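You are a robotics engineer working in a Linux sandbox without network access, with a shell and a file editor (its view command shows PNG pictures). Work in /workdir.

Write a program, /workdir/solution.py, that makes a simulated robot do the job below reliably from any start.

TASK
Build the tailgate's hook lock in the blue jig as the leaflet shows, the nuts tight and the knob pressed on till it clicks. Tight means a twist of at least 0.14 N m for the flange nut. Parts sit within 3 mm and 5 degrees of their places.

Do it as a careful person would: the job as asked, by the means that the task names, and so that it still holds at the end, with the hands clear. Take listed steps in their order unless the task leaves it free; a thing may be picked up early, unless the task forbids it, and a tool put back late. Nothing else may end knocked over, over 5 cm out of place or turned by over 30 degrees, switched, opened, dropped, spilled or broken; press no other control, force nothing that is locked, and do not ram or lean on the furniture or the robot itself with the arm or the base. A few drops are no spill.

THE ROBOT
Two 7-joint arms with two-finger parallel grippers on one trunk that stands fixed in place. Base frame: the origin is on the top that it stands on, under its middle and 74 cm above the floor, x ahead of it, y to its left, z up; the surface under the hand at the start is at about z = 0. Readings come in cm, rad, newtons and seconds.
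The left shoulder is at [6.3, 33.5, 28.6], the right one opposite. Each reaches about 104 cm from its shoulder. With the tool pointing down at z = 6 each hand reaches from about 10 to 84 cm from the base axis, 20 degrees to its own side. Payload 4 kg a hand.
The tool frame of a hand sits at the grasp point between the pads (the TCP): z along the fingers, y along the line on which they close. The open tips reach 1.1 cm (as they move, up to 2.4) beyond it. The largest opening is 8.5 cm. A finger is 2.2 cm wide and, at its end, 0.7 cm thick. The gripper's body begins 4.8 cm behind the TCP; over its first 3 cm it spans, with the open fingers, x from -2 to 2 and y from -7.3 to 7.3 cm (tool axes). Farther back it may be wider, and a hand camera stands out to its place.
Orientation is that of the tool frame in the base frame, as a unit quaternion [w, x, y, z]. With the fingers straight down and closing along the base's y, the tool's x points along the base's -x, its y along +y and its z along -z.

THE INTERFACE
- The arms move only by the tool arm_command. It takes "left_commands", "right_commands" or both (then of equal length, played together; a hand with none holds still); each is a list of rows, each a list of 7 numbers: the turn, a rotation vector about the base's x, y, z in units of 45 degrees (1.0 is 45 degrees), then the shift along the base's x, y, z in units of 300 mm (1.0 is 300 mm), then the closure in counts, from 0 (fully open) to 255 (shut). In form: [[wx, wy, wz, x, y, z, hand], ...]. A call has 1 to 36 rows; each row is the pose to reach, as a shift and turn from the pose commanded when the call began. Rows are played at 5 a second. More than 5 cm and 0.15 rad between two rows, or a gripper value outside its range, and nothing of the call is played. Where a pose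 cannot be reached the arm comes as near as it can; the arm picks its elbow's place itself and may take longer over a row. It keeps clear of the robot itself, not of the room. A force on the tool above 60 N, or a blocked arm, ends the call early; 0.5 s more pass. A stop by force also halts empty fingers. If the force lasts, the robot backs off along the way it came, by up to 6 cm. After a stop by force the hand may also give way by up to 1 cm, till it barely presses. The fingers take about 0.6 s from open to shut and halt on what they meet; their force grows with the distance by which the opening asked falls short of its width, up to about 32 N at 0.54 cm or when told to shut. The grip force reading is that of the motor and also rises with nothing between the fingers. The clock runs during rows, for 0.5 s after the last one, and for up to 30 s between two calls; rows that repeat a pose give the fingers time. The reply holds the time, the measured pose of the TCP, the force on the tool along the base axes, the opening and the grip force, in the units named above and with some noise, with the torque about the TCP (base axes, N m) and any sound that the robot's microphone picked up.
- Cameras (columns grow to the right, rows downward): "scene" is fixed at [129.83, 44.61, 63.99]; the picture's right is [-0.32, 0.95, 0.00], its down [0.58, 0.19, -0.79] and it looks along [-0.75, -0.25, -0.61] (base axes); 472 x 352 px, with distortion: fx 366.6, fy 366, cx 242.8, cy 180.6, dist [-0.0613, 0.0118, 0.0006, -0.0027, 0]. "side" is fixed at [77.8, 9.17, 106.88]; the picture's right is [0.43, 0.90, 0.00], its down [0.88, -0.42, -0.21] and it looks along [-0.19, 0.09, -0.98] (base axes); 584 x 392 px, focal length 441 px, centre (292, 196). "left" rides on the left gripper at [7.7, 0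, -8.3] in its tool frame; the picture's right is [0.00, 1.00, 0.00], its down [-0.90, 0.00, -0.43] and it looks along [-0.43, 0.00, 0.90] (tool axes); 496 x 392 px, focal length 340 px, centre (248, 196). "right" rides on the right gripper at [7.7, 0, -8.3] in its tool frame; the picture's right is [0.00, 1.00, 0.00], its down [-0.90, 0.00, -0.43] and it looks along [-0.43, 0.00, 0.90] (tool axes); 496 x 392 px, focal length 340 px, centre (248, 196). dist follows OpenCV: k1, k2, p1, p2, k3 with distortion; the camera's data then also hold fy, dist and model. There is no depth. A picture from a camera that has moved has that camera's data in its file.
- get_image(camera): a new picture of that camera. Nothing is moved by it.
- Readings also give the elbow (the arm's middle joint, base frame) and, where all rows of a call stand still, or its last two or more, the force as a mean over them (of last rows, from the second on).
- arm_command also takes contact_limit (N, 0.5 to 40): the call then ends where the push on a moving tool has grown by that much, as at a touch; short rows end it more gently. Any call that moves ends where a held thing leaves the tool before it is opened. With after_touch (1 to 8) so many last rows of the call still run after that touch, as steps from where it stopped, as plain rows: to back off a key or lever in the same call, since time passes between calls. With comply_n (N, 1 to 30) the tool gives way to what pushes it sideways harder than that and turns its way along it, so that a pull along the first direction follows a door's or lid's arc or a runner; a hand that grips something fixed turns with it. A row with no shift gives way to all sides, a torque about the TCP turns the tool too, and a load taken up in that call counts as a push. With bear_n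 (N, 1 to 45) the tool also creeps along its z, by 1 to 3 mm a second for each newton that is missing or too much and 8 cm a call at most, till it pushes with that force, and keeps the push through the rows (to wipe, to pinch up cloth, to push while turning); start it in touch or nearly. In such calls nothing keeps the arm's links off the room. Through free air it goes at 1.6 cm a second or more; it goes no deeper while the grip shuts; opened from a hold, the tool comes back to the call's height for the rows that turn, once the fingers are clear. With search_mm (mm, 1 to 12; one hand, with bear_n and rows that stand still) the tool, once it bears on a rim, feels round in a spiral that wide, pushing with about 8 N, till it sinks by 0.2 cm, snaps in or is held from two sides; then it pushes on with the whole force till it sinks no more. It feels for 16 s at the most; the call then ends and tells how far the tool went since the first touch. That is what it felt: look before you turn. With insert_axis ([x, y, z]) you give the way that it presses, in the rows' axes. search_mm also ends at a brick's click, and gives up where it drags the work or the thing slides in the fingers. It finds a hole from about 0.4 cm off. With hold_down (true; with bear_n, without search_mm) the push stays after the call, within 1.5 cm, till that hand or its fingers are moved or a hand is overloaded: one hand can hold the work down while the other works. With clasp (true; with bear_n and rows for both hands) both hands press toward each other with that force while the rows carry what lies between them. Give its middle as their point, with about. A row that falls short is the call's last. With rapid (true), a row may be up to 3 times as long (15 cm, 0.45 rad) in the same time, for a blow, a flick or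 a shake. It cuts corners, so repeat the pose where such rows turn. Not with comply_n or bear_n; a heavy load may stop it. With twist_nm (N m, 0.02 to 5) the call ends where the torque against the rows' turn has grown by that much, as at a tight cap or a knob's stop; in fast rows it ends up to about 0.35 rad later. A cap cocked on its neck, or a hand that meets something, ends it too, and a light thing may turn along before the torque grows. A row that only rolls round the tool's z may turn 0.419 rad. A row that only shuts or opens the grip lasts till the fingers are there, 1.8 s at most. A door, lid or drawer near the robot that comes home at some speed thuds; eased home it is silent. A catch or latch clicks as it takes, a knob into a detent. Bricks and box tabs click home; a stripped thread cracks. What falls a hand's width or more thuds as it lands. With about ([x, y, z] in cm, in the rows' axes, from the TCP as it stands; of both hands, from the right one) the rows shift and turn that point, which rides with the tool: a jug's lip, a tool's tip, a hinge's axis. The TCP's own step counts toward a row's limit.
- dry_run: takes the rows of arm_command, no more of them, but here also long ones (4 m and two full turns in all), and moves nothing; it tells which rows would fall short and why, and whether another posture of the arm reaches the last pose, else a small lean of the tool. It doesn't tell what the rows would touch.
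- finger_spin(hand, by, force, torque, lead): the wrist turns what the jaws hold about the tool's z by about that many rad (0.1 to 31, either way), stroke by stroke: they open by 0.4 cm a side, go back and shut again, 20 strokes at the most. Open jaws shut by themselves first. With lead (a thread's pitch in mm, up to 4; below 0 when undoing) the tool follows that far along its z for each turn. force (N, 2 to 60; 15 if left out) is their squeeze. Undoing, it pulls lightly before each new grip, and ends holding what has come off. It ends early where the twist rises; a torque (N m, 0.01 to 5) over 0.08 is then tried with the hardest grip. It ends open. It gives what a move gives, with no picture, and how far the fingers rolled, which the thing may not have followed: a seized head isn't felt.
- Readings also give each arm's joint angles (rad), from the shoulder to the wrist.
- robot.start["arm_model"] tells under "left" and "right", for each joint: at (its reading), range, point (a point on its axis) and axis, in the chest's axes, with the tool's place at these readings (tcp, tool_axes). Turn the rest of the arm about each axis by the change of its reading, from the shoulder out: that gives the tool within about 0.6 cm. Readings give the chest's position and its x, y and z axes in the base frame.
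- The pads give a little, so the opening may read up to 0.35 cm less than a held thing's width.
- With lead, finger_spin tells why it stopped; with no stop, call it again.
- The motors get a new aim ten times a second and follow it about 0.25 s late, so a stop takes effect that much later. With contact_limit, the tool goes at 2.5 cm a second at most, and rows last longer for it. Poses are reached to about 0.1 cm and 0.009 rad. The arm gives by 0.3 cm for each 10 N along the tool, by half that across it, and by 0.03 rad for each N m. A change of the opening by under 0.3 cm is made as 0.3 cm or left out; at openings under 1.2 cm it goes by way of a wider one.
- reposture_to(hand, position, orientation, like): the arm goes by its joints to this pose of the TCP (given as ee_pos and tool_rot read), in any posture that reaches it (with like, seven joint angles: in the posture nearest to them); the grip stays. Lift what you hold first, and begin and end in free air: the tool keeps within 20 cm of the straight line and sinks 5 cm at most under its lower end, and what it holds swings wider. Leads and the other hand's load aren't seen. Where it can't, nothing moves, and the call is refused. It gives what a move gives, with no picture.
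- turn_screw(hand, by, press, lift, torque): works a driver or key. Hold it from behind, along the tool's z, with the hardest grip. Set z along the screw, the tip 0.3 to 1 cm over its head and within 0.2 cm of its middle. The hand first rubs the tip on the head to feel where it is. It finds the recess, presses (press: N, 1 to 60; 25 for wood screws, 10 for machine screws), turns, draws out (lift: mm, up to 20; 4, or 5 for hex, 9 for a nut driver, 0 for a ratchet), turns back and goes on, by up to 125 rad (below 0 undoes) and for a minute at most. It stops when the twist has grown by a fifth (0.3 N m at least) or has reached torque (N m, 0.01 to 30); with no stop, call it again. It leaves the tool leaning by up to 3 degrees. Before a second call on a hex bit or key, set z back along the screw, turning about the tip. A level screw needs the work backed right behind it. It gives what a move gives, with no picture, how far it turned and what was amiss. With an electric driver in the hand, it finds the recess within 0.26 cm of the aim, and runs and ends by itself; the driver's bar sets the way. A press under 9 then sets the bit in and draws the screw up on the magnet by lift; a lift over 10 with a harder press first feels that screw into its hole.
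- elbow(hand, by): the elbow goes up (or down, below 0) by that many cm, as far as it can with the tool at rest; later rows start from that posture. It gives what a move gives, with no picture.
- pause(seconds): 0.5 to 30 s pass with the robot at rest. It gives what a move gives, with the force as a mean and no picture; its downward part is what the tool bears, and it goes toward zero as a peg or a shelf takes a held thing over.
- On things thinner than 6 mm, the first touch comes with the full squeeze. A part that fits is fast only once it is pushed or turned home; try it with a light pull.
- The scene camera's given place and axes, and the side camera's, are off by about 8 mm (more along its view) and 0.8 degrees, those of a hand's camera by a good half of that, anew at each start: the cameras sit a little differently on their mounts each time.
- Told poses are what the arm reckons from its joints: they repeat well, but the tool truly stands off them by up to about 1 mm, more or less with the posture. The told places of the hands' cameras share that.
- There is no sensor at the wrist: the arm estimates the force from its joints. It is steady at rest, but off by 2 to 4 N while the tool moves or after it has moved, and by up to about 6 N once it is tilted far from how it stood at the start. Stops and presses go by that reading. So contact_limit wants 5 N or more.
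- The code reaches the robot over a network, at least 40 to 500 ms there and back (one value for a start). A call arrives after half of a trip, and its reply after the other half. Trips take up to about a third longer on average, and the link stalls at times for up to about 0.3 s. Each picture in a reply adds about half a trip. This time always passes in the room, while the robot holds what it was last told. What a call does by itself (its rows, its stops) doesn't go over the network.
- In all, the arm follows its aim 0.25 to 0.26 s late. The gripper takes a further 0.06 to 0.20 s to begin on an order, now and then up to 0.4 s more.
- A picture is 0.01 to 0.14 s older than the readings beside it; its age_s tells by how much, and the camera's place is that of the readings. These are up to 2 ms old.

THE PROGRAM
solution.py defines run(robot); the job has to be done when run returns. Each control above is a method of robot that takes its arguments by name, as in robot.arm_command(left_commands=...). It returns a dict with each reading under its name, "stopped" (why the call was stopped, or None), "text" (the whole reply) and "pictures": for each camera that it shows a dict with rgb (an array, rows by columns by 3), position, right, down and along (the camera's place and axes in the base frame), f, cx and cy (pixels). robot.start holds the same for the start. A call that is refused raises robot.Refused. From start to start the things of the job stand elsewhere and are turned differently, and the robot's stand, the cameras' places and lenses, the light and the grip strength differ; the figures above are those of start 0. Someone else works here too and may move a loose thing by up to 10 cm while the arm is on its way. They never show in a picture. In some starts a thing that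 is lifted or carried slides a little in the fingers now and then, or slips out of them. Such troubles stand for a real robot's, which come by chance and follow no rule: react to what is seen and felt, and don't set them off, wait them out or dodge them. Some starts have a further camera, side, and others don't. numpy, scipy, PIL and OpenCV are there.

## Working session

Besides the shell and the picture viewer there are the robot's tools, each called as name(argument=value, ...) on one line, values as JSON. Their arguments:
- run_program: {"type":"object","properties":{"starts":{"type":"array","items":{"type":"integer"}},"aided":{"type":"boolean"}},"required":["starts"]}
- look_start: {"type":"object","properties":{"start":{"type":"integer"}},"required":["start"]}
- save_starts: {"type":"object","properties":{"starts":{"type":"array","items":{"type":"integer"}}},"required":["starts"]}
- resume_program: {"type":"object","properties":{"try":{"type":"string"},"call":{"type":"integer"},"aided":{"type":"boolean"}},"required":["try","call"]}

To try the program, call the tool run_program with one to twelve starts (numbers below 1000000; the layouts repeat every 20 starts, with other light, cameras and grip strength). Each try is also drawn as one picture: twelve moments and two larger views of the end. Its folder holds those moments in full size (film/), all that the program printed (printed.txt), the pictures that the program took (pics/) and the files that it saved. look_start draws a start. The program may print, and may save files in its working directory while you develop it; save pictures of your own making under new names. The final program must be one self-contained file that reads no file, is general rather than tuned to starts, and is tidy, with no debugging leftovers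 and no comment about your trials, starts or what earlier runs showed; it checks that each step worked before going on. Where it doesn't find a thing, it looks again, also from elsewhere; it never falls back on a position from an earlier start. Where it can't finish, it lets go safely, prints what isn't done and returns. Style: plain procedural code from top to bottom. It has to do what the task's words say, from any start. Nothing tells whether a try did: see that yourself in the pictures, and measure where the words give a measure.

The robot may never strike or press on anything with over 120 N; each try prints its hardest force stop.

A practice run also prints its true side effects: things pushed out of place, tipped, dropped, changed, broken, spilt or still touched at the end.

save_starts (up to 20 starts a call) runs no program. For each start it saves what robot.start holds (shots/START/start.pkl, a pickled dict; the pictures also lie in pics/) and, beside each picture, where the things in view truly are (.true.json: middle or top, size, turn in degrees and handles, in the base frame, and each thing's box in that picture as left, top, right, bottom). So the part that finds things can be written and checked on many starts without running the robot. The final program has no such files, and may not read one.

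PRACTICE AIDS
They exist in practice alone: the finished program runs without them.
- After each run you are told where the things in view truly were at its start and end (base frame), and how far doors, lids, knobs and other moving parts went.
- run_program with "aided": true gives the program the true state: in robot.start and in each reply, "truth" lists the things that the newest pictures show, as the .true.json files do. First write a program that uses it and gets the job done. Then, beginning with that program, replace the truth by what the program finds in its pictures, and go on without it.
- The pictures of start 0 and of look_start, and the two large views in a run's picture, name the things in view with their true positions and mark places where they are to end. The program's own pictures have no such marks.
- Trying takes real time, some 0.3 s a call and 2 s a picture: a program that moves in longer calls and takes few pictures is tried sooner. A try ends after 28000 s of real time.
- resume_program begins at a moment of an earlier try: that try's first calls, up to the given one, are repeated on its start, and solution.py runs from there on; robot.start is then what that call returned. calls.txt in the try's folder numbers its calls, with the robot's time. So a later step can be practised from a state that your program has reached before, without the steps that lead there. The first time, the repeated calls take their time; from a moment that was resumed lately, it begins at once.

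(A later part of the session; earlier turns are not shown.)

run_program(starts=[76,38,39,69,96,60,63,64])

```text
start 76: the program ran to its end; ended at 1661 s after 590 calls; force stops 0; side effects: none; picture: runs/029_start76/film.png
truly, at the start (base frame, cm): back plate middle [23.9, -7.4, 2.8], turned 9.0 degrees; lock hook middle [27.0, -27.7, 0.5], turned -74.0 degrees; lock lever middle [5.9, -20.9, 1.4], turned 169.0 degrees; link bar middle [59.2, -33.6, 0.4], turned 111.0 degrees; pivot bush middle [43.7, -33.4, 1.7], turned 125.0 degrees; thrust washer middle [49.0, -31.5, 1.4], turned 0.0 degrees; spacer collar middle [76.2, -20.4, 0.9], turned 59.0 degrees; link pin middle [72.5, -33.0, 3.9], turned 0.0 degrees; pivot bush middle [65.2, -23.7, 1.7], turned 41.0 degrees; thrust washer middle [55.0, -31.5, 1.4], turned 0.0 degrees; spacer collar middle [72.2, -28.4, 0.9], turned 169.0 degrees; link pin middle [78.0, -33.0, 3.9], turned 0.0 degrees; rubber buffer middle [85.5, -23.1, 1.7], turned -76.0 degrees; cover plate middle [80.5, -1.1, 1.2], turned 173.0 degrees; safety pin middle [88.0, -17.7, 0.8], turned 134.0 degrees; flange nut middle [66.1, -34.9, 0.7], turned 28.0 degrees
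truly, at the end (base frame, cm): back plate middle [50.8, -15.9, 3.8], turned 0.0 degrees; lock hook middle [42.0, -16.5, 2.2], turned 1.0 degrees; lock lever middle [57.8, -17.1, 3.1], turned 0.0 degrees; link bar middle [50.0, -18.9, 3.1], turned 0.0 degrees; pivot bush middle [45.8, -15.7, 2.9], turned -110.0 degrees; thrust washer middle [54.2, -15.7, 1.5], turned -3.0 degrees; spacer collar middle [54.2, -15.7, 3.6], turned 148.0 degrees; link pin middle [46.6, -19.0, 3.1], turned -14.0 degrees; pivot bush middle [54.2, -15.7, 3.0], turned -108.0 degrees; thrust washer middle [45.8, -15.7, 1.5], turned 134.0 degrees; spacer collar middle [45.7, -15.7, 3.6], turned -22.0 degrees; link pin middle [53.4, -18.9, 3.1], turned -77.0 degrees; rubber buffer middle [50.0, -13.2, 3.0], turned -145.0 degrees; cover plate middle [51.3, -16.2, 5.8], turned 0.0 degrees; safety pin middle [57.3, -15.8, 4.0], turned -139.0 degrees; flange nut middle [45.8, -15.7, 5.6], turned -107.0 degrees
The lock is built.
19 1661.0 121

start 38: the program ran to its end; ended at 1518 s after 606 calls; force stops 0; side effects: none; picture: runs/029_start38/film.png
truly, at the start (base frame, cm): back plate middle [78.1, 8.4, 2.8], turned -173.0 degrees; lock hook middle [73.5, 21.0, 0.5], turned -176.0 degrees; lock lever middle [83.3, 31.9, 1.4], turned -155.0 degrees; link bar middle [71.0, 35.3, 0.4], turned -138.0 degrees; pivot bush middle [57.4, 24.5, 1.7], turned 156.0 degrees; thrust washer middle [51.0, 31.5, 1.4], turned 180.0 degrees; spacer collar middle [39.9, 25.7, 0.9], turned 143.0 degrees; link pin middle [27.5, 33.0, 3.9], turned 180.0 degrees; pivot bush middle [25.2, 23.1, 1.7], turned 89.0 degrees; thrust washer middle [45.0, 31.5, 1.4], turned 180.0 degrees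; spacer collar middle [9.9, 10.3, 0.9], turned -38.0 degrees; link pin middle [22.0, 33.0, 3.9], turned -180.0 degrees; rubber buffer middle [15.5, 23.6, 1.7], turned -122.0 degrees; cover plate middle [22.9, 11.9, 1.2], turned -4.0 degrees; safety pin middle [1.2, 9.4, 0.8], turned -112.0 degrees; flange nut middle [5.9, 25.6, 0.7], turned -80.0 degrees
truly, at the end (base frame, cm): back plate middle [49.3, 15.9, 3.8], turned 180.0 degrees; lock hook middle [58.0, 16.5, 2.2], turned 180.0 degrees; lock lever middle [42.3, 17.1, 3.1], turned 179.0 degrees; link bar middle [50.0, 18.9, 3.1], turned -178.0 degrees; pivot bush middle [54.2, 15.7, 3.0], turned -35.0 degrees; thrust washer middle [54.3, 15.7, 1.5], turned -30.0 degrees; spacer collar middle [54.2, 15.7, 3.6], turned -6.0 degrees; link pin middle [46.7, 18.8, 3.1], turned 35.0 degrees; pivot bush middle [45.8, 15.7, 3.0], turned -175.0 degrees; thrust washer middle [45.8, 15.7, 1.5], turned 43.0 degrees; spacer collar middle [45.8, 15.7, 3.6], turned 33.0 degrees; link pin middle [53.4, 19.0, 3.1], turned 157.0 degrees; rubber buffer middle [50.1, 13.1, 3.0], turned -173.0 degrees; cover plate middle [48.8, 16.2, 5.8], turned 180.0 degrees; safety pin middle [42.8, 15.8, 4.0], turned -94.0 degrees; flange nut middle [50.1, 13.1, 5.6], turned 73.0 degrees
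The lock is built.
19 1518.0 70

start 39: the program ran to its end; ended at 1437 s after 560 calls; force stops 0; side effects: none; picture: runs/029_start39/film.png
truly, at the start (base frame, cm): back plate middle [79.6, 7.9, 2.8], turned -98.0 degrees; lock hook middle [69.5, 29.3, 0.5], turned 24.0 degrees; lock lever middle [87.7, 23.7, 1.4], turned -45.0 degrees; link bar middle [84.8, 34.4, 0.4], turned 11.0 degrees; pivot bush middle [60.2, 27.5, 1.7], turned -150.0 degrees; thrust washer middle [51.0, 31.5, 1.4], turned 180.0 degrees; spacer collar middle [20.3, 20.5, 0.9], turned 165.0 degrees; link pin middle [27.5, 33.0, 3.9], turned 180.0 degrees; pivot bush middle [46.6, 36.5, 1.7], turned 60.0 degrees; thrust washer middle [44.5, 31.3, 1.4], turned -178.0 degrees; spacer collar middle [50.5, 24.0, 0.9], turned 96.0 degrees; link pin middle [22.0, 33.0, 3.9], turned -180.0 degrees; rubber buffer middle [30.9, 15.4, 1.7], turned 44.0 degrees; cover plate middle [19.6, 4.8, 1.2], turned -82.0 degrees; safety pin middle [36.2, 28.7, 0.8], turned -55.0 degrees; flange nut middle [26.1, 25.8, 0.7], turned 90.0 degrees
truly, at the end (base frame, cm): back plate middle [49.2, 15.9, 3.8], turned 180.0 degrees; lock hook middle [58.0, 16.5, 2.2], turned -180.0 degrees; lock lever middle [42.3, 17.1, 3.1], turned 179.0 degrees; link bar middle [50.0, 18.9, 3.1], turned -1.0 degrees; pivot bush middle [54.2, 15.7, 3.0], turned 143.0 degrees; thrust washer middle [54.2, 15.7, 1.5], turned -60.0 degrees; spacer collar middle [45.8, 15.8, 3.6], turned -72.0 degrees; link pin middle [46.7, 19.0, 3.1], turned 41.0 degrees; pivot bush middle [45.8, 15.8, 3.0], turned -16.0 degrees; thrust washer middle [45.8, 15.7, 1.5], turned 45.0 degrees; spacer collar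 middle [54.2, 15.7, 3.6], turned -96.0 degrees; link pin middle [53.4, 18.9, 3.1], turned 150.0 degrees; rubber buffer middle [50.0, 13.1, 3.0], turned 59.0 degrees; cover plate middle [48.8, 16.2, 5.8], turned 179.0 degrees; safety pin middle [42.8, 15.8, 4.0], turned 164.0 degrees; flange nut middle [45.8, 15.7, 5.6], turned -47.0 degrees
The lock is built.
19 1437.0 67

start 69: the program ran to its end; ended at 1587 s after 609 calls; force stops 0; side effects: none; picture: runs/029_start69/film.png
truly, at the start (base frame, cm): back plate middle [88.7, 13.8, 2.8], turned -130.0 degrees; lock hook middle [74.9, 31.6, 0.5], turned 81.0 degrees; lock lever middle [94.3, 31.4, 1.4], turned -176.0 degrees; link bar middle [63.0, 34.6, 0.4], turned 148.0 degrees; pivot bush middle [32.4, 30.3, 1.7], turned 156.0 degrees; thrust washer middle [51.0, 31.5, 1.4], turned 180.0 degrees; spacer collar middle [39.9, 3.8, 0.9], turned 137.0 degrees; pivot bush middle [51.7, 26.1, 1.7], turned -60.0 degrees; thrust washer middle [45.0, 31.5, 1.4], turned 180.0 degrees; spacer collar middle [12.3, 23.0, 0.9], turned -51.0 degrees; link pin middle [22.0, 33.0, 3.9], turned -180.0 degrees; rubber buffer middle [20.0, 22.7, 1.7], turned 100.0 degrees; cover plate middle [17.4, -2.3, 1.2], turned -65.0 degrees; safety pin middle [27.3, 25.1, 0.8], turned -83.0 degrees; flange nut middle [0.3, 23.1, 0.7], turned 58.0 degrees; flange nut middle [46.7, 5.1, 0.7], turned -26.0 degrees
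truly, at the end (base frame, cm): back plate middle [49.2, 15.8, 3.8], turned 180.0 degrees; lock hook middle [57.9, 16.4, 2.2], turned 180.0 degrees; lock lever middle [42.3, 17.1, 3.1], turned 180.0 degrees; link bar middle [50.0, 18.9, 3.1], turned 179.0 degrees; pivot bush middle [45.8, 15.7, 3.0], turned -17.0 degrees; thrust washer middle [54.2, 15.7, 1.5], turned 59.0 degrees; spacer collar middle [54.2, 15.7, 3.6], turned 164.0 degrees; pivot bush middle [54.1, 15.6, 2.9], turned -151.0 degrees; thrust washer middle [45.8, 15.7, 1.5], turned 58.0 degrees; spacer collar middle [45.8, 15.7, 3.6], turned 103.0 degrees; link pin middle [46.6, 19.0, 3.1], turned 31.0 degrees; rubber buffer middle [49.9, 13.1, 3.0], turned 51.0 degrees; cover plate middle [48.7, 16.1, 5.8], turned 179.0 degrees; safety pin middle [42.7, 15.8, 4.0], turned 133.0 degrees; flange nut middle [50.0, 13.1, 5.6], turned 73.0 degrees; flange nut middle [54.2, 15.7, 5.6], turned 133.0 degrees
The lock is built.
19 1586.7 82

start 96: the program ran to its end; ended at 1678 s after 595 calls; force stops 0; side effects: none; picture: runs/029_start96/film.png
truly, at the start (base frame, cm): back plate middle [23.9, -7.4, 2.8], turned 9.0 degrees; lock hook middle [27.0, -27.7, 0.5], turned -74.0 degrees; lock lever middle [5.9, -20.9, 1.4], turned 169.0 degrees; link bar middle [59.2, -33.6, 0.4], turned 111.0 degrees; pivot bush middle [43.7, -33.4, 1.7], turned 125.0 degrees; thrust washer middle [49.0, -31.5, 1.4], turned 0.0 degrees; spacer collar middle [76.2, -20.4, 0.9], turned 59.0 degrees; link pin middle [72.5, -33.0, 3.9], turned 0.0 degrees; pivot bush middle [65.2, -23.7, 1.7], turned 41.0 degrees; thrust washer middle [55.0, -31.5, 1.4], turned 0.0 degrees; spacer collar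 middle [72.2, -28.4, 0.9], turned 169.0 degrees; link pin middle [78.0, -33.0, 3.9], turned 0.0 degrees; rubber buffer middle [85.5, -23.1, 1.7], turned -76.0 degrees; cover plate middle [80.5, -1.1, 1.2], turned 173.0 degrees; safety pin middle [88.0, -17.7, 0.8], turned 134.0 degrees; flange nut middle [66.1, -34.9, 0.7], turned 28.0 degrees
truly, at the end (base frame, cm): back plate middle [50.8, -15.9, 3.8], turned 0.0 degrees; lock hook middle [42.0, -16.4, 2.2], turned 0.0 degrees; lock lever middle [57.7, -17.0, 3.1], turned 0.0 degrees; link bar middle [50.0, -18.9, 3.1], turned 0.0 degrees; pivot bush middle [45.8, -15.6, 2.9], turned -123.0 degrees; thrust washer middle [54.2, -15.7, 1.5], turned -121.0 degrees; spacer collar middle [54.2, -15.7, 3.6], turned 133.0 degrees; thrust washer middle [45.7, -15.6, 1.5], turned -91.0 degrees; spacer collar middle [45.7, -15.6, 3.6], turned 171.0 degrees; rubber buffer middle [50.0, -13.2, 3.0], turned 155.0 degrees; cover plate middle [51.2, -16.1, 5.8], turned 0.0 degrees; safety pin middle [57.3, -15.7, 4.0], turned 146.0 degrees; flange nut middle [45.8, -15.7, 5.6], turned 117.0 degrees; flange nut middle [54.2, -15.7, 5.6], turned -48.0 degrees; flange nut middle [50.0, -13.1, 5.6], turned 133.0 degrees; lever knob middle [62.2, -15.7, 4.6], turned 113.0 degrees
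The lock is built.
19 1678.1 116

start 60: the program ran to its end; ended at 1442 s after 558 calls; force stops 0; side effects: none; picture: runs/029_start60/film.png
truly, at the start (base frame, cm): back plate middle [82.4, -2.2, 2.8], turned 140.0 degrees; lock hook middle [88.6, 16.7, 0.5], turned -33.0 degrees; lock lever middle [84.0, 30.6, 1.4], turned 149.0 degrees; link bar middle [70.0, 22.5, 0.4], turned 111.0 degrees; pivot bush middle [36.1, 32.9, 1.7], turned 175.0 degrees; thrust washer middle [51.0, 31.5, 1.4], turned 180.0 degrees; spacer collar middle [39.8, 36.2, 0.9], turned -83.0 degrees; link pin middle [27.5, 33.0, 3.9], turned 180.0 degrees; pivot bush middle [41.4, 24.6, 1.7], turned 140.0 degrees; thrust washer middle [45.0, 31.5, 1.4], turned 180.0 degrees; spacer collar middle [8.2, 11.0, 0.9], turned 162.0 degrees; link pin middle [22.0, 33.0, 3.9], turned -180.0 degrees; rubber buffer middle [55.3, 4.6, 1.7], turned -59.0 degrees; cover plate middle [23.6, 16.3, 1.2], turned -176.0 degrees; safety pin middle [12.4, 20.2, 0.8], turned 0.0 degrees; flange nut middle [56.5, 26.0, 0.7], turned -85.0 degrees
truly, at the end (base frame, cm): back plate middle [49.2, 15.8, 3.8], turned 180.0 degrees; lock hook middle [57.9, 16.4, 2.2], turned 180.0 degrees; lock lever middle [42.2, 17.0, 3.1], turned 180.0 degrees; link bar middle [50.0, 19.0, 3.1], turned -180.0 degrees; pivot bush middle [45.8, 15.7, 3.0], turned -13.0 degrees; thrust washer middle [54.2, 15.7, 1.5], turned 166.0 degrees; spacer collar middle [54.2, 15.7, 3.6], turned -84.0 degrees; link pin middle [53.4, 18.9, 3.1], turned 120.0 degrees; pivot bush middle [54.2, 15.7, 3.0], turned -77.0 degrees; thrust washer middle [45.8, 15.7, 1.5], turned 30.0 degrees; spacer collar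 middle [45.8, 15.7, 3.6], turned 83.0 degrees; link pin middle [46.6, 18.9, 3.1], turned 29.0 degrees; rubber buffer middle [50.0, 13.1, 3.0], turned -68.0 degrees; cover plate middle [48.7, 16.2, 5.8], turned 180.0 degrees; safety pin middle [42.7, 15.8, 4.0], turned 162.0 degrees; flange nut middle [54.2, 15.7, 5.6], turned 133.0 degrees
The lock is built.
19 1441.7 61

start 63: the program ran to its end; ended at 1549 s after 638 calls; force stops 0; side effects: none; picture: runs/029_start63/film.png
truly, at the start (base frame, cm): back plate middle [15.6, -19.7, 2.8], turned -177.0 degrees; lock hook middle [38.2, -31.3, 0.5], turned -178.0 degrees; lock lever middle [24.8, -33.7, 1.4], turned 7.0 degrees; link bar middle [46.4, -0.3, 0.4], turned -118.0 degrees; pivot bush middle [44.1, -8.1, 1.7], turned 83.0 degrees; thrust washer middle [49.5, -32.1, 1.4], turned 0.0 degrees; spacer collar middle [100.2, -28.1, 0.9], turned -137.0 degrees; link pin middle [72.5, -33.0, 3.9], turned 0.0 degrees; pivot bush middle [64.8, -3.2, 1.7], turned 151.0 degrees; thrust washer middle [55.1, -31.2, 1.4], turned 5.0 degrees; spacer collar middle [65.9, -36.3, 0.9], turned -46.0 degrees; link pin middle [78.0, -33.0, 3.9], turned 0.0 degrees; rubber buffer middle [47.9, -7.8, 1.7], turned -53.0 degrees; cover plate middle [80.6, -9.5, 1.2], turned 95.0 degrees; safety pin middle [87.4, -28.5, 0.8], turned 67.0 degrees; flange nut middle [71.2, -19.0, 0.7], turned -146.0 degrees
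truly, at the end (base frame, cm): back plate middle [50.8, -15.8, 3.8], turned 0.0 degrees; lock hook middle [42.0, -16.3, 2.2], turned -1.0 degrees; lock lever middle [57.8, -17.0, 3.1], turned -1.0 degrees; link bar middle [50.1, -18.9, 3.1], turned 180.0 degrees; pivot bush middle [45.8, -15.6, 3.0], turned -47.0 degrees; thrust washer middle [54.3, -15.7, 1.5], turned 64.0 degrees; spacer collar middle [54.3, -15.7, 3.6], turned -47.0 degrees; link pin middle [46.6, -18.9, 3.1], turned 170.0 degrees; pivot bush middle [54.3, -15.7, 3.0], turned 96.0 degrees; thrust washer middle [45.8, -15.7, 1.5], turned -102.0 degrees; spacer collar middle [45.8, -15.6, 3.6], turned 91.0 degrees; link pin middle [53.4, -18.9, 3.1], turned 96.0 degrees; rubber buffer middle [50.1, -13.1, 3.0], turned -13.0 degrees; cover plate middle [51.4, -16.1, 5.8], turned 0.0 degrees; safety pin middle [57.4, -15.7, 4.0], turned 100.0 degrees; flange nut middle [54.2, -15.7, 5.6], turned -107.0 degrees
The lock is built.
19 1549.0 85

start 64: the program ran to its end; ended at 773 s after 440 calls; force stops 0; side effects: none; picture: runs/029_start64/film.png
truly, at the start (base frame, cm): back plate middle [95.5, 7.2, 2.8], turned 179.0 degrees; lock hook middle [82.8, 19.1, 0.5], turned -11.0 degrees; lock lever middle [83.7, 31.8, 1.4], turned -102.0 degrees; link bar middle [68.5, 0.3, 0.4], turned 12.0 degrees; pivot bush middle [47.3, 26.4, 1.7], turned 135.0 degrees; thrust washer middle [56.2, 31.2, 1.4], turned -177.0 degrees; spacer collar middle [15.0, 34.8, 0.9], turned 32.0 degrees; link pin middle [32.5, 33.0, 3.9], turned 180.0 degrees; pivot bush middle [22.1, 22.0, 1.7], turned 168.0 degrees; thrust washer middle [50.0, 31.5, 1.4], turned 180.0 degrees; spacer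 collar middle [43.2, 31.7, 0.9], turned -41.0 degrees; link pin middle [27.0, 33.0, 3.9], turned -180.0 degrees; rubber buffer middle [53.1, -0.4, 1.7], turned -53.0 degrees; cover plate middle [22.9, 8.2, 1.2], turned 46.0 degrees; safety pin middle [35.7, 21.2, 0.8], turned -163.0 degrees; flange nut middle [8.6, 12.4, 0.7], turned -146.0 degrees
truly, at the end (base frame, cm): back plate middle [58.2, 19.2, 4.3], turned -126.0 degrees; lock hook middle [82.9, 19.2, 0.5], turned -9.0 degrees; lock lever middle [83.7, 31.8, 1.4], turned -102.0 degrees; link bar middle [68.5, 0.3, 0.4], turned 12.0 degrees; pivot bush middle [61.3, 23.2, 3.8], turned 71.0 degrees; thrust washer middle [55.1, 35.3, 0.2], turned -80.0 degrees; spacer collar middle [15.0, 34.8, 0.9], turned 32.0 degrees; link pin middle [32.5, 33.0, 3.9], turned 180.0 degrees; pivot bush middle [56.3, 16.4, 3.3], turned 46.0 degrees; thrust washer middle [61.3, 23.2, 2.4], turned 106.0 degrees; spacer collar middle [43.2, 31.7, 0.9], turned -41.0 degrees; link pin middle [27.0, 33.0, 3.9], turned -180.0 degrees; rubber buffer middle [60.8, 18.3, 3.6], turned 93.0 degrees; cover plate middle [22.9, 8.2, 1.2], turned 46.0 degrees; safety pin middle [35.7, 21.2, 0.8], turned -163.0 degrees; flange nut middle [8.6, 12.4, 0.7], turned -146.0 degrees
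The back plate is not seen in its place.
The buffer is not seen in its place.
The bush is not seen in its place.
The bush is not seen in its place.
Not built in: washer, washer, lever, hook, link bar, link pin, link pin, collar, collar, cover plate, nut, nut, nut, safety pin, knob
4 772.6 65
```

View /workdir/runs/029_start64/film.png

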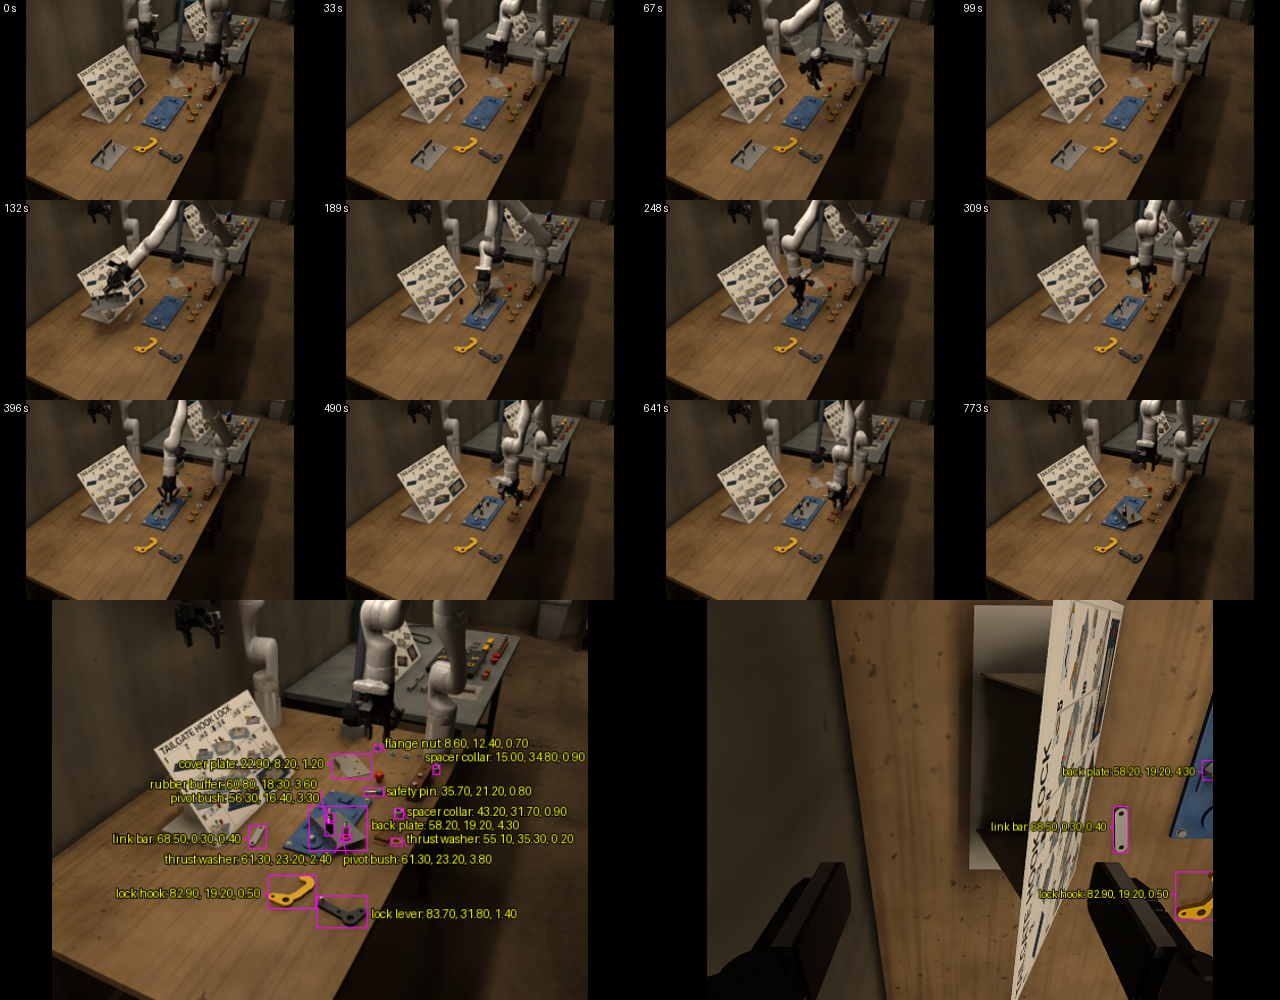

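```bash
cd /workdir && python sm.py 029 | cut -c1-400; grep -nE "CHECKPOINT|# (seat|stuck|plan|SLIP|settle|down|closer)|stopped|REFUSED" runs/029_start64/log.txt | cut -c1-230 | head -70
```

```text
029_start38 | The lock is built. / 19 1518.0 70 | plans 23 stuck 11 refused 2 slides 1 | 255[8link]!left the tool 255[8link]SLIP[71, 35, 3] 489[16nut]!left the tool 489[16nut]SLIP[44, 8, 8] 566[17safety]seat[0.006, 0.076, 0.278] 591[18knob]seat[-0.063, 0.072, -0.257]
029_start39 | The lock is built. / 19 1437.0 67 | plans 22 stuck 2 refused 0 slides 0 | 
029_start60 | The lock is built. / 19 1441.7 61 | plans 21 stuck 7 refused 3 slides 2 | 196[6lever]still=0.00 218[6lever]seat[-0.225, 0.127, 2.906] 541[18knob]seat[0.012, -0.016, -0.273]
029_start63 | The lock is built. / 19 1549.0 85 | plans 23 stuck 11 refused 3 slides 1 | 135[3bush]!left the tool 135[3bush]SLIP[59, -11, 9] 149[3bush]closer(47,-16)->None 155[3bush]closer(60,-10)->0.75 279[7hook]seat[-0.222, 0.064, 2.947] 427[13cover]!left the tool 427[13cover]SLIP[80, -11, 3]
029_start64 | Not built in: washer, washer, lever, hook, link bar, link pin, link pin, collar, collar, cover plate, nut, nut, nut, safety pin, knob / 4 772.6 65 | plans 17 stuck 5 refused 0 slides 1 | 76[0back]seat[0.128, 0.133, 0.426] 97[1buffer]still=0.00 101[1buffer]review=0.04 138[2bush]!left the tool 138[2bush]SLIP[49, 26, 5] 157[2bush]!left the tool 157[2bush]SLIP[48, 26, 5] 230[4washer]revi
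029_start69 | The lock is built. / 19 1586.7 82 | plans 23 stuck 10 refused 0 slides 0 | 211[6lever]!left the tool 211[6lever]SLIP[97, 28, 4]
029_start76 | The lock is built. / 19 1661.0 121 | plans 22 stuck 7 refused 1 slides 1 | 
029_start96 | The lock is built. / 19 1678.1 116 | plans 23 stuck 6 refused 2 slides 2 | 468[16nut]still=0.00
49:CHECKPOINT 46 step 0 back plate
57:   # plan back plate 10.378 True [94.79   4.663  6.511] 56.001
84:73 t=148.8 arm_co 15r d=[ 0.002  0.008 -1.351] w=[ 0.     0.    -0.001] g=254 {'contact_limit': 6} -> [53.84, 13.19, 8.08] F [-1.2, 1.3, -2.1] T [-0.13, 0.09, -0.19] op 0.92 28.6 stopped in row 12: TOUCH | 
85:   # stuck 0.442
92:   # seat [ 0.128  0.133  0.426  0.04  -0.032  0.036] [-0.3 -2.6  2.8]
103:83 t=174.9 arm_co 12r d=[-0.057 -0.033 -1.352] w=[0.001 0.001 0.001] g=254 {'contact_limit': 6} -> [53.9, 13.01, 8.05] F [-1.0, 0.2, -1.7] T [-0.05, -0.06, -0.03] op 0.92 28.0 stopped in row 12: TOUCH | 
104:   # stuck 0.381
105:84 t=188.9 arm_co 2r d=[0. 0. 0.] w=[0. 0. 0.] g=254 {'bear_n': 9, 'search_mm': 3, 'insert_axis': [0, 0, -1]} -> [53.82, 13.07, 7.64] F [-1.6, 0.6, -2.0] T [-0.16, -0.24, -0.35] op 0.92 29.5 stopped in row 2: it sank and bears
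111:   # seat [-0.111 -0.    -0.003  0.007 -0.005 -0.   ] [-1.6  0.6 -2. ]
116:   # settle back plate 0.969 [-0.018  0.009  0.     0.    -0.     0.001]
117:CHECKPOINT 89 step 1 buffer
125:   # plan buffer 0.628 True [52.996 -0.43   3.805] 8.0
139:   # plan buffer 0.628 True [53.304  5.629  3.77 ] 8.0
164:   # seat [0.034 0.013 0.06  0.001 0.001 0.001] [ 0.6 -0.9 -0.3]
170:   # settle buffer 0.864 [-0.034 -0.062  0.     0.    -0.     0.001]
171:CHECKPOINT 123 step 2 bush
184:   # plan bush 1.219 True [47.191 26.498  3.664] 0.0
194:138 t=267.6 repost   -> [48.67, 25.62, 8.26] F [0.7, -0.3, -1.5] T [0.11, 0.02, -0.18] op 0.0 22.7 stopped: the held thing left the tool | 
195:   # SLIPPED bush [48.79  25.718  4.841]
212:   # plan bush 1.219 True [48.292 25.864  3.767] -0.0
219:157 t=296.8 arm_co 8r d=[-0.009  0.003  3.996] w=[-0.    -0.     0.002] g=254 {'contact_limit': 9.5} -> [48.34, 25.84, 7.84] F [-0.3, -0.7, -2.4] T [0.07, -0.22, -0.2] op 0.0 22.1 stopped in row 8: the held thing left the tool
220:   # SLIPPED bush [48.196 25.791  4.501]
239:   # plan bush 1.219 True [48.308 25.887  3.67 ] -0.0
260:183 t=335.8 arm_co 35r d=[-0.009 -0.006 -6.051] w=[0.001 0.001 0.001] g=254 {'contact_limit': 6} -> [59.21, 15.96, 8.35] F [0.4, -0.1, 0.2] T [0.07, -0.11, -0.02] op 1.6 29.2 stopped in row 22: TOUCH | 
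261:   # stuck 3.393
265:   # seat [-0.006 -0.031 -0.068 -0.005 -0.006 -0.013] [ 1.4 -2.6  5.3]
271:   # settle bush 0.962 [ 0.045  0.019  0.    -0.     0.     0.001]
272:CHECKPOINT 188 step 3 bush
282:   # plan bush 2.206 True [22.197 21.829  3.789] -16.0
304:208 t=389.0 arm_co 36r d=[ 0.007 -0.002 -6.072] w=[-0. -0.  0.] g=254 {'contact_limit': 6} -> [50.88, 15.88, 10.29] F [-0.3, 0.4, 0.9] T [-0.01, -0.16, 0.09] op 1.6 28.2 stopped in row 10: TOUCH | 
305:   # stuck 5.232
306:209 t=396.0 arm_co 2r d=[0. 0. 0.] w=[0. 0. 0.] g=254 {'bear_n': 9, 'search_mm': 2, 'insert_axis': [0, 0, -1]} -> [50.51, 15.84, 5.09] F [0.2, 0.2, 0.4] T [0.03, -0.12, 0.01] op 1.6 29.4 stopped in row 2: it sank and bears aga
309:   # seat [-0.269 -0.045  0.095 -0.004 -0.019 -0.   ] [0.2 0.2 0.4]
315:   # settle bush 0.929 [ 0.007 -0.035 -0.     0.    -0.     0.   ]
316:CHECKPOINT 213 step 4 washer
327:   # plan washer 0.308 True [56.09  31.275  3.795] 0.0
342:   # plan washer 0.308 True [49.929 31.585  3.795] 0.0
362:   # closer washer 0.926 [47.647 31.933  0.785] [(np.float64(0.87), array([47.661, 31.931,  0.603]), array([-0., -0.,  1.]))]
371:   # plan washer 2.443 True [47.21  32.019  3.068] -8.0
391:   # closer washer 0.79 [54.502 32.275  1.431] [(np.float64(0.84), array([54.533, 32.301,  1.196]), array([-0.395, -0.013,  0.919]))]
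399:   # plan washer 2.154 True [53.297 32.291  3.219] 31.04
403:282 t=507.9 arm_co 2r d=[0. 0. 0.] w=[0. 0. 0.] g=254  -> [53.23, 32.3, 3.19] F [-1.0, 0.2, 0.7] T [-0.05, -0.19, -0.03] op 0.0 20.8 stopped in row 2: the held thing left the tool | 
425:   # closer washer 0.958 [55.02  35.174  0.498] [(np.float64(0.94), array([55.03 , 35.223,  0.352]), array([0., 0., 1.]))]
434:   # plan washer 2.506 True [54.984 35.248  2.802] 0.0
454:   # closer washer 0.961 [47.286 31.305  0.728] [(np.float64(0.95), array([47.285, 31.384,  0.46 ]), array([-0., -0.,  1.]))]
463:   # plan washer 2.307 True [46.724 31.29   2.992] -8.0
477:   # plan washer 2.441 True [55.014 35.255  2.9  ] -0.0
491:   # plan washer 4.925 True [55.243 34.514  2.917] 40.0
511:   # closer washer 0.965 [47.111 32.551  0.768] [(np.float64(0.9), array([47.142, 32.585,  0.507]), array([-0.,  0.,  1.]))]
520:   # plan washer 0.768 True [47.095 32.557  2.843] 0.0
541:388 t=661.7 arm_co 34r d=[-0.018 -0.008 -5.761] w=[ 0.    -0.001  0.002] g=254 {'contact_limit': 6} -> [59.19, 15.79, 7.27] F [0.1, -0.6, -0.3] T [0.01, -0.12, -0.04] op 2.92 28.7 stopped in row 22: TOUCH | 
542:   # stuck 3.047
546:   # seat [ 0.126  0.067  2.632  0.001 -0.004 -0.012] [ 0.4 -0.4  6.4]
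554:395 t=686.5 repost   -> [58.24, 12.3, 10.6] F [-0.6, -1.7, -0.4] T [0.26, -0.35, -0.06] op 0.0 23.2 stopped: the held thing left the tool | 
555:   # SLIPPED washer [58.258 12.308  7.814]
586:   # closer washer 0.825 [64.933 11.306  1.67 ] [(np.float64(0.57), array([64.147, 15.04 ,  3.923]), array([-0.,  0.,  1.]))]
594:   # plan washer 5.183 True [55.16  35.753  2.975] -8.0
609:   # settle back plate 0.232 [-0.062 -0.017  0.     0.     0.    -0.002]
610:   # settle buffer 0.111 [-0.047  0.047 -0.    -0.    -0.     0.   ]
611:   # settle bush 0.326 [-0.042  0.112  0.    -0.    -0.    -0.001]
612:   # settle bush 0.13 [ 0.092  0.239  0.    -0.     0.    -0.001]
614:CHECKPOINT 440 end
```

```bash
cd /workdir && sed -n '316,346p;364,376p;396,404p' runs/029_start64/log.txt | grep -v image | cut -c1-200; echo ...; sed -n '430,440p;460,482p;488,496p;518,560p' runs/029_start64/log.txt | grep -v image | cut -c1-230
```

```text
CHECKPOINT 213 step 4 washer
214 t=400.5 arm_co 2r d=[0. 0. 0.] w=[0. 0. 0.] g=142  -> [50.53, 15.86, 8.85] F [-0.1, -0.5, -1.1] T [0.12, -0.06, -0.08] op 3.81 0.1  | 
215 t=401.6 arm_co 1r d=[0.01  0.015 2.986] w=[0. 0. 0.] g=142  -> [50.57, 15.85, 11.87] F [-0.2, -0.1, -1.5] T [0.13, -0.32, -0.15] op 3.81 0.0  | 
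216 t=413.9 repost   -> [52.77, 30.28, 11.88] F [0.1, -0.7, -1.5] T [0.15, -0.15, -0.04] op 3.81 0.1  | 
217 t=414.7 arm_co 1r d=[-0.046 -0.046 -2.2  ] w=[ 0.    -0.     0.004] g=142  -> [52.74, 30.25, 9.68] F [-0.3, -0.5, -1.5] T [0.01, -0.18, 0.14] op 3.81 0.0  | 
219 t=416.2 arm_co 3r d=[ 6.667  2.114 -0.   ] w=[-0.001 -0.    -0.002] g=142  -> [59.39, 32.31, 9.69] F [-0.7, -1.0, -1.6] T [0.14, -0.16, -0.01] op 3.81 0.0  | 
   # review washer stand 0.939 [52.938 31.572  0.351] False
   # review washer 0.901 [56.09  31.275  1.567] True
   # review washer 0.919 [49.936 31.575  1.58 ] False
   # plan washer 0.308 True [56.09  31.275  3.795] 0.0
221 t=417.9 arm_co 2r d=[-3.304 -1.065 -4.388] w=[-0.    -0.    -0.011] g=142  -> [56.07, 31.23, 5.33] F [0.2, -0.4, -1.4] T [0.06, -0.03, -0.1] op 3.81 0.0  | 
223 t=419.6 arm_co 4r d=[ 0.006  0.013 -1.511] w=[-0.001 -0.     0.001] g=142 {'contact_limit': 9} -> [56.12, 31.25, 3.73] F [1.0, -0.1, -0.1] T [-0.01, -0.12, 0.1] op 3.81 0.1  | 
224 t=420.9 arm_co 2r d=[0. 0. 0.] w=[0. 0. 0.] g=254  -> [55.28, 31.18, 4.45] F [-16.5, -0.8, 14.8] T [-0.02, 0.6, -0.32] op 0.71 28.6  | 
225 t=423.2 arm_co 2r d=[0. 0. 0.] w=[0. 0. 0.] g=142  -> [54.84, 31.07, 4.4] F [0.4, -0.6, -1.3] T [0.24, -0.13, -0.15] op 3.81 0.0  | 
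226 t=424.2 arm_co 2r d=[1.25  0.205 0.895] w=[ 0.014 -0.038  0.007] g=142  -> [57.33, 31.4, 4.6] F [-1.2, -0.6, -1.7] T [0.02, -0.42, -0.06] op 3.81 0.1  | 
227 t=425.6 arm_co 3r d=[-4.006  1.055  5.208] w=[-0.011  0.039 -0.054] g=142  -> [53.25, 32.49, 9.9] F [1.5, 0.8, -2.3] T [-0.05, -0.06, -0.09] op 3.81 0.1  | 
229 t=427.1 arm_co 3r d=[-6.753 -1.77  -0.028] w=[-0.001  0.     0.   ] g=142  -> [46.48, 30.8, 9.85] F [0.6, -0.7, -1.5] T [0.21, -0.09, 0.0] op 3.81 0.1  | 
   # review washer stand 0.879 [52.926 31.571  0.308] False
   # review washer 0.219 [56.069 31.273  1.561] False
   # review collar 0.912 [43.1   31.797  0.328] False
   # review washer 0.871 [49.929 31.585  1.568] True
   # plan washer 0.308 True [49.929 31.585  3.795] 0.0
231 t=429.2 arm_co 2r d=[ 3.401  0.858 -4.525] w=[-0.001  0.    -0.013] g=142  -> [50.0, 31.65, 5.31] F [0.0, -1.9, -2.0] T [0.24, -0.19, -0.04] op 3.81 0.1  | 
233 t=430.8 arm_co 4r d=[-0.021 -0.019 -1.504] w=[ 0.    -0.     0.001] g=142 {'contact_limit': 9} -> [49.96, 31.62, 3.78] F [0.5, 0.4, -0.3] T [0.04, -0.07, 0.0] op 3.81 0.0  | 
234 t=432.3 arm_co 2r d=[0. 0. 0.] w=[0. 0. 0.] g=254  -> [48.91, 31.41, 3.93] F [-14.6, -2.2, 8.5] T [-0.02, 0.78, -0.22] op 0.41 25.8  | 
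251 t=461.5 repost   -> [46.48, 28.41, 8.91] F [0.8, 1.1, -1.7] T [-0.13, -0.12, -0.02] op 3.76 0.0  | 
253 t=463.8 arm_co 3r d=[-0.     7.016 -0.011] w=[-0.002 -0.004 -0.002] g=142  -> [46.55, 35.45, 8.85] F [-0.8, -1.3, -0.6] T [0.1, -0.33, -0.16] op 3.76 0.0  | 
   # review washer stand 0.822 [52.884 31.568  0.339] False
   # review washer 0.22 [49.966 31.561  1.524] False
   # review washer 0.738 [47.668 31.915  0.563] True
   # plan washer 2.443 True [47.21  32.019  3.068] -8.0
255 t=466.0 arm_co 4r d=[ 0.709 -3.414 -4.317] w=[ 0.032  0.28  -0.227] g=142  -> [47.25, 31.99, 4.52] F [0.2, -0.9, -1.2] T [0.07, -0.04, 0.08] op 3.76 0.0  | 
257 t=467.7 arm_co 4r d=[-0.012  0.009 -1.486] w=[-0.    -0.     0.001] g=142 {'contact_limit': 9} -> [47.29, 32.0, 3.09] F [-0.5, -0.4, -1.2] T [0.03, -0.32, -0.04] op 3.76 0.1  | 
258 t=469.1 arm_co 2r d=[0. 0. 0.] w=[0. 0. 0.] g=254  -> [47.38, 32.04, 3.21] F [-0.1, 0.5, 0.6] T [0.02, -0.32, -0.1] op 0.0 18.9  | 
259 t=470.6 arm_co 2r d=[0. 0. 0.] w=[0. 0. 0.] g=142  -> [47.25, 32.03, 3.07] F [0.8, -0.2, -1.4] T [0.04, -0.12, 0.02] op 3.81 0.0  | 
   # review washer stand 0.935 [52.888 31.633  0.294] False
   # review washer 0.907 [54.525 32.389  1.186] True
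   # plan washer 2.154 True [53.297 32.291  3.219] 31.04
279 t=504.2 arm_co 2r d=[ 3.651 -3.178 -2.813] w=[ 0.002 -0.001  0.014] g=142  -> [53.27, 32.27, 5.35] F [-1.6, 1.0, -0.4] T [-0.28, -0.24, -0.28] op 3.72 0.0  | 
281 t=506.2 arm_co 6r d=[ 0.008  0.006 -2.15 ] w=[0.001 0.001 0.   ] g=142 {'contact_limit': 9} -> [53.3, 32.28, 3.25] F [-0.2, 1.1, -0.1] T [-0.18, -0.18, -0.04] op 3.72 0.1  | 
282 t=507.9 arm_co 2r d=[0. 0. 0.] w=[0. 0. 0.] g=254  -> [53.23, 32.3, 3.19] F [-1.0, 0.2, 0.7] T [-0.05, -0.19, -0.03] op 0.0 20.8 stopped in row 2: the held thing left the tool | 
283 t=509.4 arm_co 2r d=[0. 0. 0.] w=[0. 0. 0.] g=142  -> [53.24, 32.31, 3.2] F [-1.1, 0.4, 0.5] T [-0.06, -0.21, -0.06] op 3.81 0.2  | 
...
   # review washer stand 0.908 [52.891 31.567  0.335] False
   # review washer 0.349 [47.645 31.845  0.559] False
   # review washer 0.949 [54.984 35.248  0.275] True
   # plan washer 2.506 True [54.984 35.248  2.802] 0.0
307 t=546.5 arm_co 2r d=[-3.552  0.048 -4.586] w=[0.002 0.    0.054] g=142  -> [54.95, 35.26, 4.36] F [0.0, 0.6, -1.6] T [-0.11, -0.2, -0.05] op 3.76 0.0  | 
309 t=548.1 arm_co 4r d=[ 0.01  -0.003 -1.517] w=[0.002 0.001 0.   ] g=142 {'contact_limit': 9} -> [55.0, 35.24, 2.8] F [-0.2, 0.3, -0.5] T [-0.06, -0.15, 0.03] op 3.76 0.1  | 
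310 t=549.6 arm_co 2r d=[0. 0. 0.] w=[0. 0. 0.] g=254  -> [54.99, 35.28, 2.85] F [0.6, -0.2, -1.3] T [0.04, -0.11, -0.09] op 0.0 23.8  | 
311 t=551.0 arm_co 2r d=[0. 0. 0.] w=[0. 0. 0.] g=142  -> [54.99, 35.28, 2.85] F [0.4, 0.0, -1.2] T [0.02, -0.14, -0.1] op 3.81 0.0  | 
312 t=551.9 arm_co 1r d=[-0.006 -0.015  1.476] w=[ 0.    -0.001  0.001] g=142  -> [55.01, 35.25, 4.32] F [0.5, -0.6, -2.0] T [0.09, -0.08, -0.22] op 3.81 0.1  | 
   # review washer stand 0.924 [52.938 31.515  0.356] False
   # review washer 0.932 [54.992 35.213  0.283] False
   # review washer 0.701 [47.192 31.33   0.487] True
   # plan washer 2.307 True [46.724 31.29   2.992] -8.0
331 t=579.5 arm_co 2r d=[-0.913  3.393 -4.43 ] w=[-0.002 -0.001  0.088] g=142  -> [46.68, 31.33, 4.48] F [0.2, -0.8, -2.0] T [0.06, -0.15, -0.04] op 3.76 0.0  | 
333 t=581.2 arm_co 4r d=[ 0.013 -0.012 -1.496] w=[ 0.001 -0.    -0.001] g=142 {'contact_limit': 9} -> [46.69, 31.3, 3.01] F [-0.2, -0.6, -1.6] T [0.17, -0.15, 0.09] op 3.76 0.1  | 
334 t=582.4 arm_co 2r d=[0. 0. 0.] w=[0. 0. 0.] g=254  -> [46.77, 31.23, 3.17] F [0.0, -1.6, 1.0] T [0.07, -0.23, -0.08] op 0.0 19.0  | 
335 t=583.9 arm_co 2r d=[0. 0. 0.] w=[0. 0. 0.] g=142  -> [46.75, 31.27, 3.0] F [-0.7, 0.6, -1.4] T [-0.02, -0.29, -0.02] op 3.81 0.4  | 
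336 t=584.7 arm_co 1r d=[-0.012  0.017  1.457] w=[-0.003 -0.    -0.001] g=142  -> [46.68, 31.26, 4.48] F [-0.6, 0.2, -4.4] T [0.01, -0.17, -0.07] op 3.81 0.1  | 
337 t=585.7 arm_co 1r d=[-0.031 -0.021  2.992] w=[ 0.004 -0.001  0.001] g=142  -> [46.65, 31.33, 7.53] F [0.3, -0.7, -3.3] T [0.24, -0.14, -0.17] op 3.81 0.1  | 
338 t=590.6 repost   -> [51.48, 35.1, 8.83] F [-0.5, -2.4, -1.6] T [0.36, -0.27, 0.04] op 3.81 0.0  | 
340 t=592.2 arm_co 3r d=[ 7.011  0.188 -0.019] w=[-0.001 -0.004  0.004] g=142  -> [58.48, 35.28, 8.78] F [-0.9, -0.2, -1.8] T [0.04, -0.33, -0.03] op 3.81 0.0  | 
   # review washer stand 0.929 [52.951 31.569  0.352] False
   # review washer 0.928 [55.014 35.255  0.372] True
   # plan washer 2.441 True [55.014 35.255  2.9  ] -0.0
342 t=593.7 arm_co 2r d=[-3.473 -0.03  -4.402] w=[ 0.     0.001 -0.008] g=142  -> [55.0, 35.33, 4.37] F [0.6, -0.3, 0.4] T [0.08, -0.1, -0.04] op 3.81 0.0  | 
344 t=595.4 arm_co 4r d=[ 0.004 -0.022 -1.491] w=[ 0.001  0.002 -0.001] g=142 {'contact_limit': 9} -> [55.02, 35.28, 2.9] F [-0.2, -0.2, -0.6] T [0.03, -0.28, 0.1] op 3.81 0.1  | 
345 t=596.8 arm_co 2r d=[0. 0. 0.] w=[0. 0. 0.] g=254  -> [55.01, 35.28, 2.89] F [0.1, -0.3, -0.8] T [0.15, -0.2, 0.01] op 0.0 23.3  | 
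346 t=598.3 arm_co 2r d=[0. 0. 0.] w=[0. 0. 0.] g=142  -> [55.01, 35.27, 2.89] F [0.0, -0.5, -0.7] T [0.18, -0.2, 0.02] op 3.81 0.1  | 
   # review washer stand 0.893 [52.968 31.546  0.357] False
   # review washer 0.904 [55.041 35.214  0.346] True
   # review washer 0.207 [47.199 31.402  0.501] False
   # plan washer 4.925 True [55.243 34.514  2.917] 40.0
352 t=605.0 arm_co 3r d=[ 2.344  4.606 -3.129] w=[0.    0.001 0.004] g=142  -> [55.27, 34.52, 4.38] F [-1.7, 1.5, -2.6] T [0.09, -0.51, -0.02] op 3.81 0.1  | 
354 t=606.6 arm_co 4r d=[-0.008 -0.002 -1.489] w=[ 0. -0.  0.] g=142 {'contact_limit': 9} -> [55.28, 34.52, 2.93] F [-0.1, 0.9, -1.3] T [-0.01, -0.34, 0.09] op 3.81 0.0  | 
355 t=608.0 arm_co 2r d=[0. 0. 0.] w=[0. 0. 0.] g=254  -> [55.24, 34.57, 2.94] F [0.8, 0.5, -1.9] T [0.17, -0.18, 0.19] op 0.0 23.9  | 
356 t=609.7 arm_co 2r d=[0. 0. 0.] w=[0. 0. 0.] g=142  -> [55.24, 34.57, 2.94] F [0.1, 1.0, -2.5] T [0.19, -0.17, -0.01] op 3.81 0.0  | 
   # review washer 0.968 [55.015 35.333  0.313] False
   # review washer 0.798 [47.095 32.557  0.466] True
   # plan washer 0.768 True [47.095 32.557  2.843] 0.0
376 t=640.6 arm_co 2r d=[-1.03  -3.361 -4.519] w=[0.001 0.001 0.013] g=142  -> [47.14, 32.49, 4.28] F [-0.2, 0.5, -1.6] T [-0.01, -0.03, 0.0] op 3.76 0.1  | 
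378 t=643.0 arm_co 4r d=[-0.013  0.02  -1.481] w=[0.002 0.001 0.001] g=142 {'contact_limit': 9} -> [47.14, 32.6, 2.8] F [0.1, -1.2, -1.7] T [0.17, -0.23, -0.01] op 3.76 0.1  | 
379 t=644.4 arm_co 2r d=[0. 0. 0.] w=[0. 0. 0.] g=254  -> [47.13, 32.59, 2.79] F [0.2, -1.4, -1.4] T [0.19, -0.22, -0.01] op 2.92 28.8  | 
   # grip washer 0.655 [ 0.012  0.048 -0.     0.     0.     0.   ] 2.92
381 t=646.9 arm_co 8r d=[0.015 0.014 3.972] w=[ 0.001  0.002 -0.001] g=254 {'contact_limit': 9.5} -> [47.11, 32.59, 6.81] F [-0.2, -0.9, -2.7] T [0.1, -0.26, -0.14] op 2.92 29.1  | 
   # grip washer 0.69 [ 0.003 -0.005  0.002 -0.     0.    -0.   ] 2.92
383 t=653.9 repost   -> [59.17, 15.89, 13.91] F [-1.2, 0.6, -1.0] T [-0.03, -0.34, -0.01] op 2.92 28.9  | 
   # grip washer 0.703 [ 0.002  0.001 -0.026  0.     0.001 -0.   ] 2.92
   # lock [-0.038 -0.055  0.031 -0.     0.    -0.001]
   # lock [ 0.004  0.008  0.     0.    -0.     0.   ]
385 t=655.3 arm_co 2r d=[-0.033 -0.069 -3.974] w=[ 0.001 -0.002 -0.005] g=254  -> [59.13, 15.79, 9.92] F [-0.3, -0.7, -0.7] T [0.12, -0.18, 0.06] op 2.92 28.8  | 
   # grip washer 0.653 [0.003 0.009 0.015 0.    0.    0.   ] 2.92
   # lock [ 0.007  0.004  0.002 -0.     0.     0.   ]
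   # lock [ 0.005  0.007  0.     0.    -0.    -0.   ]
387 t=656.7 arm_co 1r d=[ 0.015  0.011 -0.008] w=[ 0.    -0.001  0.002] g=254  -> [59.21, 15.85, 9.96] F [-0.8, 0.0, -1.6] T [0.03, -0.2, -0.02] op 2.92 28.6  | 
388 t=661.7 arm_co 34r d=[-0.018 -0.008 -5.761] w=[ 0.    -0.001  0.002] g=254 {'contact_limit': 6} -> [59.19, 15.79, 7.27] F [0.1, -0.6, -0.3] T [0.01, -0.12, -0.04] op 2.92 28.7 stopped in row 22: TOUCH | 
   # stuck 3.047
389 t=678.9 arm_co 2r d=[0. 0. 0.] w=[0. 0. 0.] g=254 {'bear_n': 9, 'search_mm': 2, 'insert_axis': [0, 0, -1]} -> [59.26, 15.9, 7.43] F [0.4, -0.4, 6.4] T [-0.08, 0.12, 0.03] op 0.95 29.1  | the left tool went since the first touc
   # grip washer 0.727 [ 0.    -0.013 -0.575 -0.    -0.    -0.   ] 0.95
   # seat [ 0.126  0.067  2.632  0.001 -0.004 -0.012] [ 0.4 -0.4  6.4]
391 t=681.6 arm_co 9r d=[-0.05 -0.05  2.53] w=[-0.002  0.006  0.006] g=254 {'contact_limit': 9.5} -> [59.17, 16.02, 9.31] F [-1.0, 0.8, -7.0] T [-0.1, -0.22, -0.2] op 0.95 28.8  | 
392 t=682.9 arm_co 2r d=[-0.025 -0.185  5.188] w=[-0.001 -0.005 -0.002] g=254  -> [59.16, 15.93, 14.67] F [-0.3, 1.0, -6.0] T [0.03, -0.23, -0.06] op 0.92 28.7  | 
   # grip washer 0.486 [ 0.003 -0.001  0.133 -0.    -0.    -0.   ] 0.92
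   # lock [ 0.021 -0.036 -0.002  0.     0.     0.   ]
   # lock [ 0.065 -0.056 -0.     0.     0.     0.   ]
394 t=684.5 arm_co 2r d=[ 0.08  -0.119 -4.186] w=[ 0. -0. -0.] g=254  -> [60.19, 16.38, 11.23] F [11.7, 7.3, 5.6] T [0.19, -0.54, -0.09] op 0.92 28.8  | 
395 t=686.5 repost   -> [58.24, 12.3, 10.6] F [-0.6, -1.7, -0.4] T [0.26, -0.35, -0.06] op 0.0 23.2 stopped: the held thing left the tool | 
   # SLIPPED washer [58.258 12.308  7.814]
396 t=687.6 arm_co 2r d=[0.    0.    3.695] w=[0. 0. 0.] g=254  -> [58.32, 12.65, 14.3] F [-0.1, 0.0, -3.0] T [0.1, -0.24, -0.09] op 0.0 23.4  | 
397 t=689.2 arm_co 2r d=[0. 0. 0.] w=[0. 0. 0.] g=1  -> [58.31, 12.65, 14.31] F [-0.1, 0.0, -3.1] T [0.1, -0.22, -0.09] op 8.52 0.0  | 
398 t=690.8 arm_co 2r d=[-2.099 -1.588  4.328] w=[ 0.017 -0.002  0.061] g=1  -> [56.24, 11.13, 18.67] F [1.5, 0.4, -1.8] T [-0.04, 0.05, -0.05] op 8.52 0.1  | 
400 t=693.8 arm_co 8r d=[ 3.617  6.9   -0.819] w=[-0.369  0.284  0.772] g=1  -> [59.88, 17.94, 17.88] F [0.1, -0.6, -2.6] T [-0.04, -0.18, -0.19] op 8.52 0.0  | 
```

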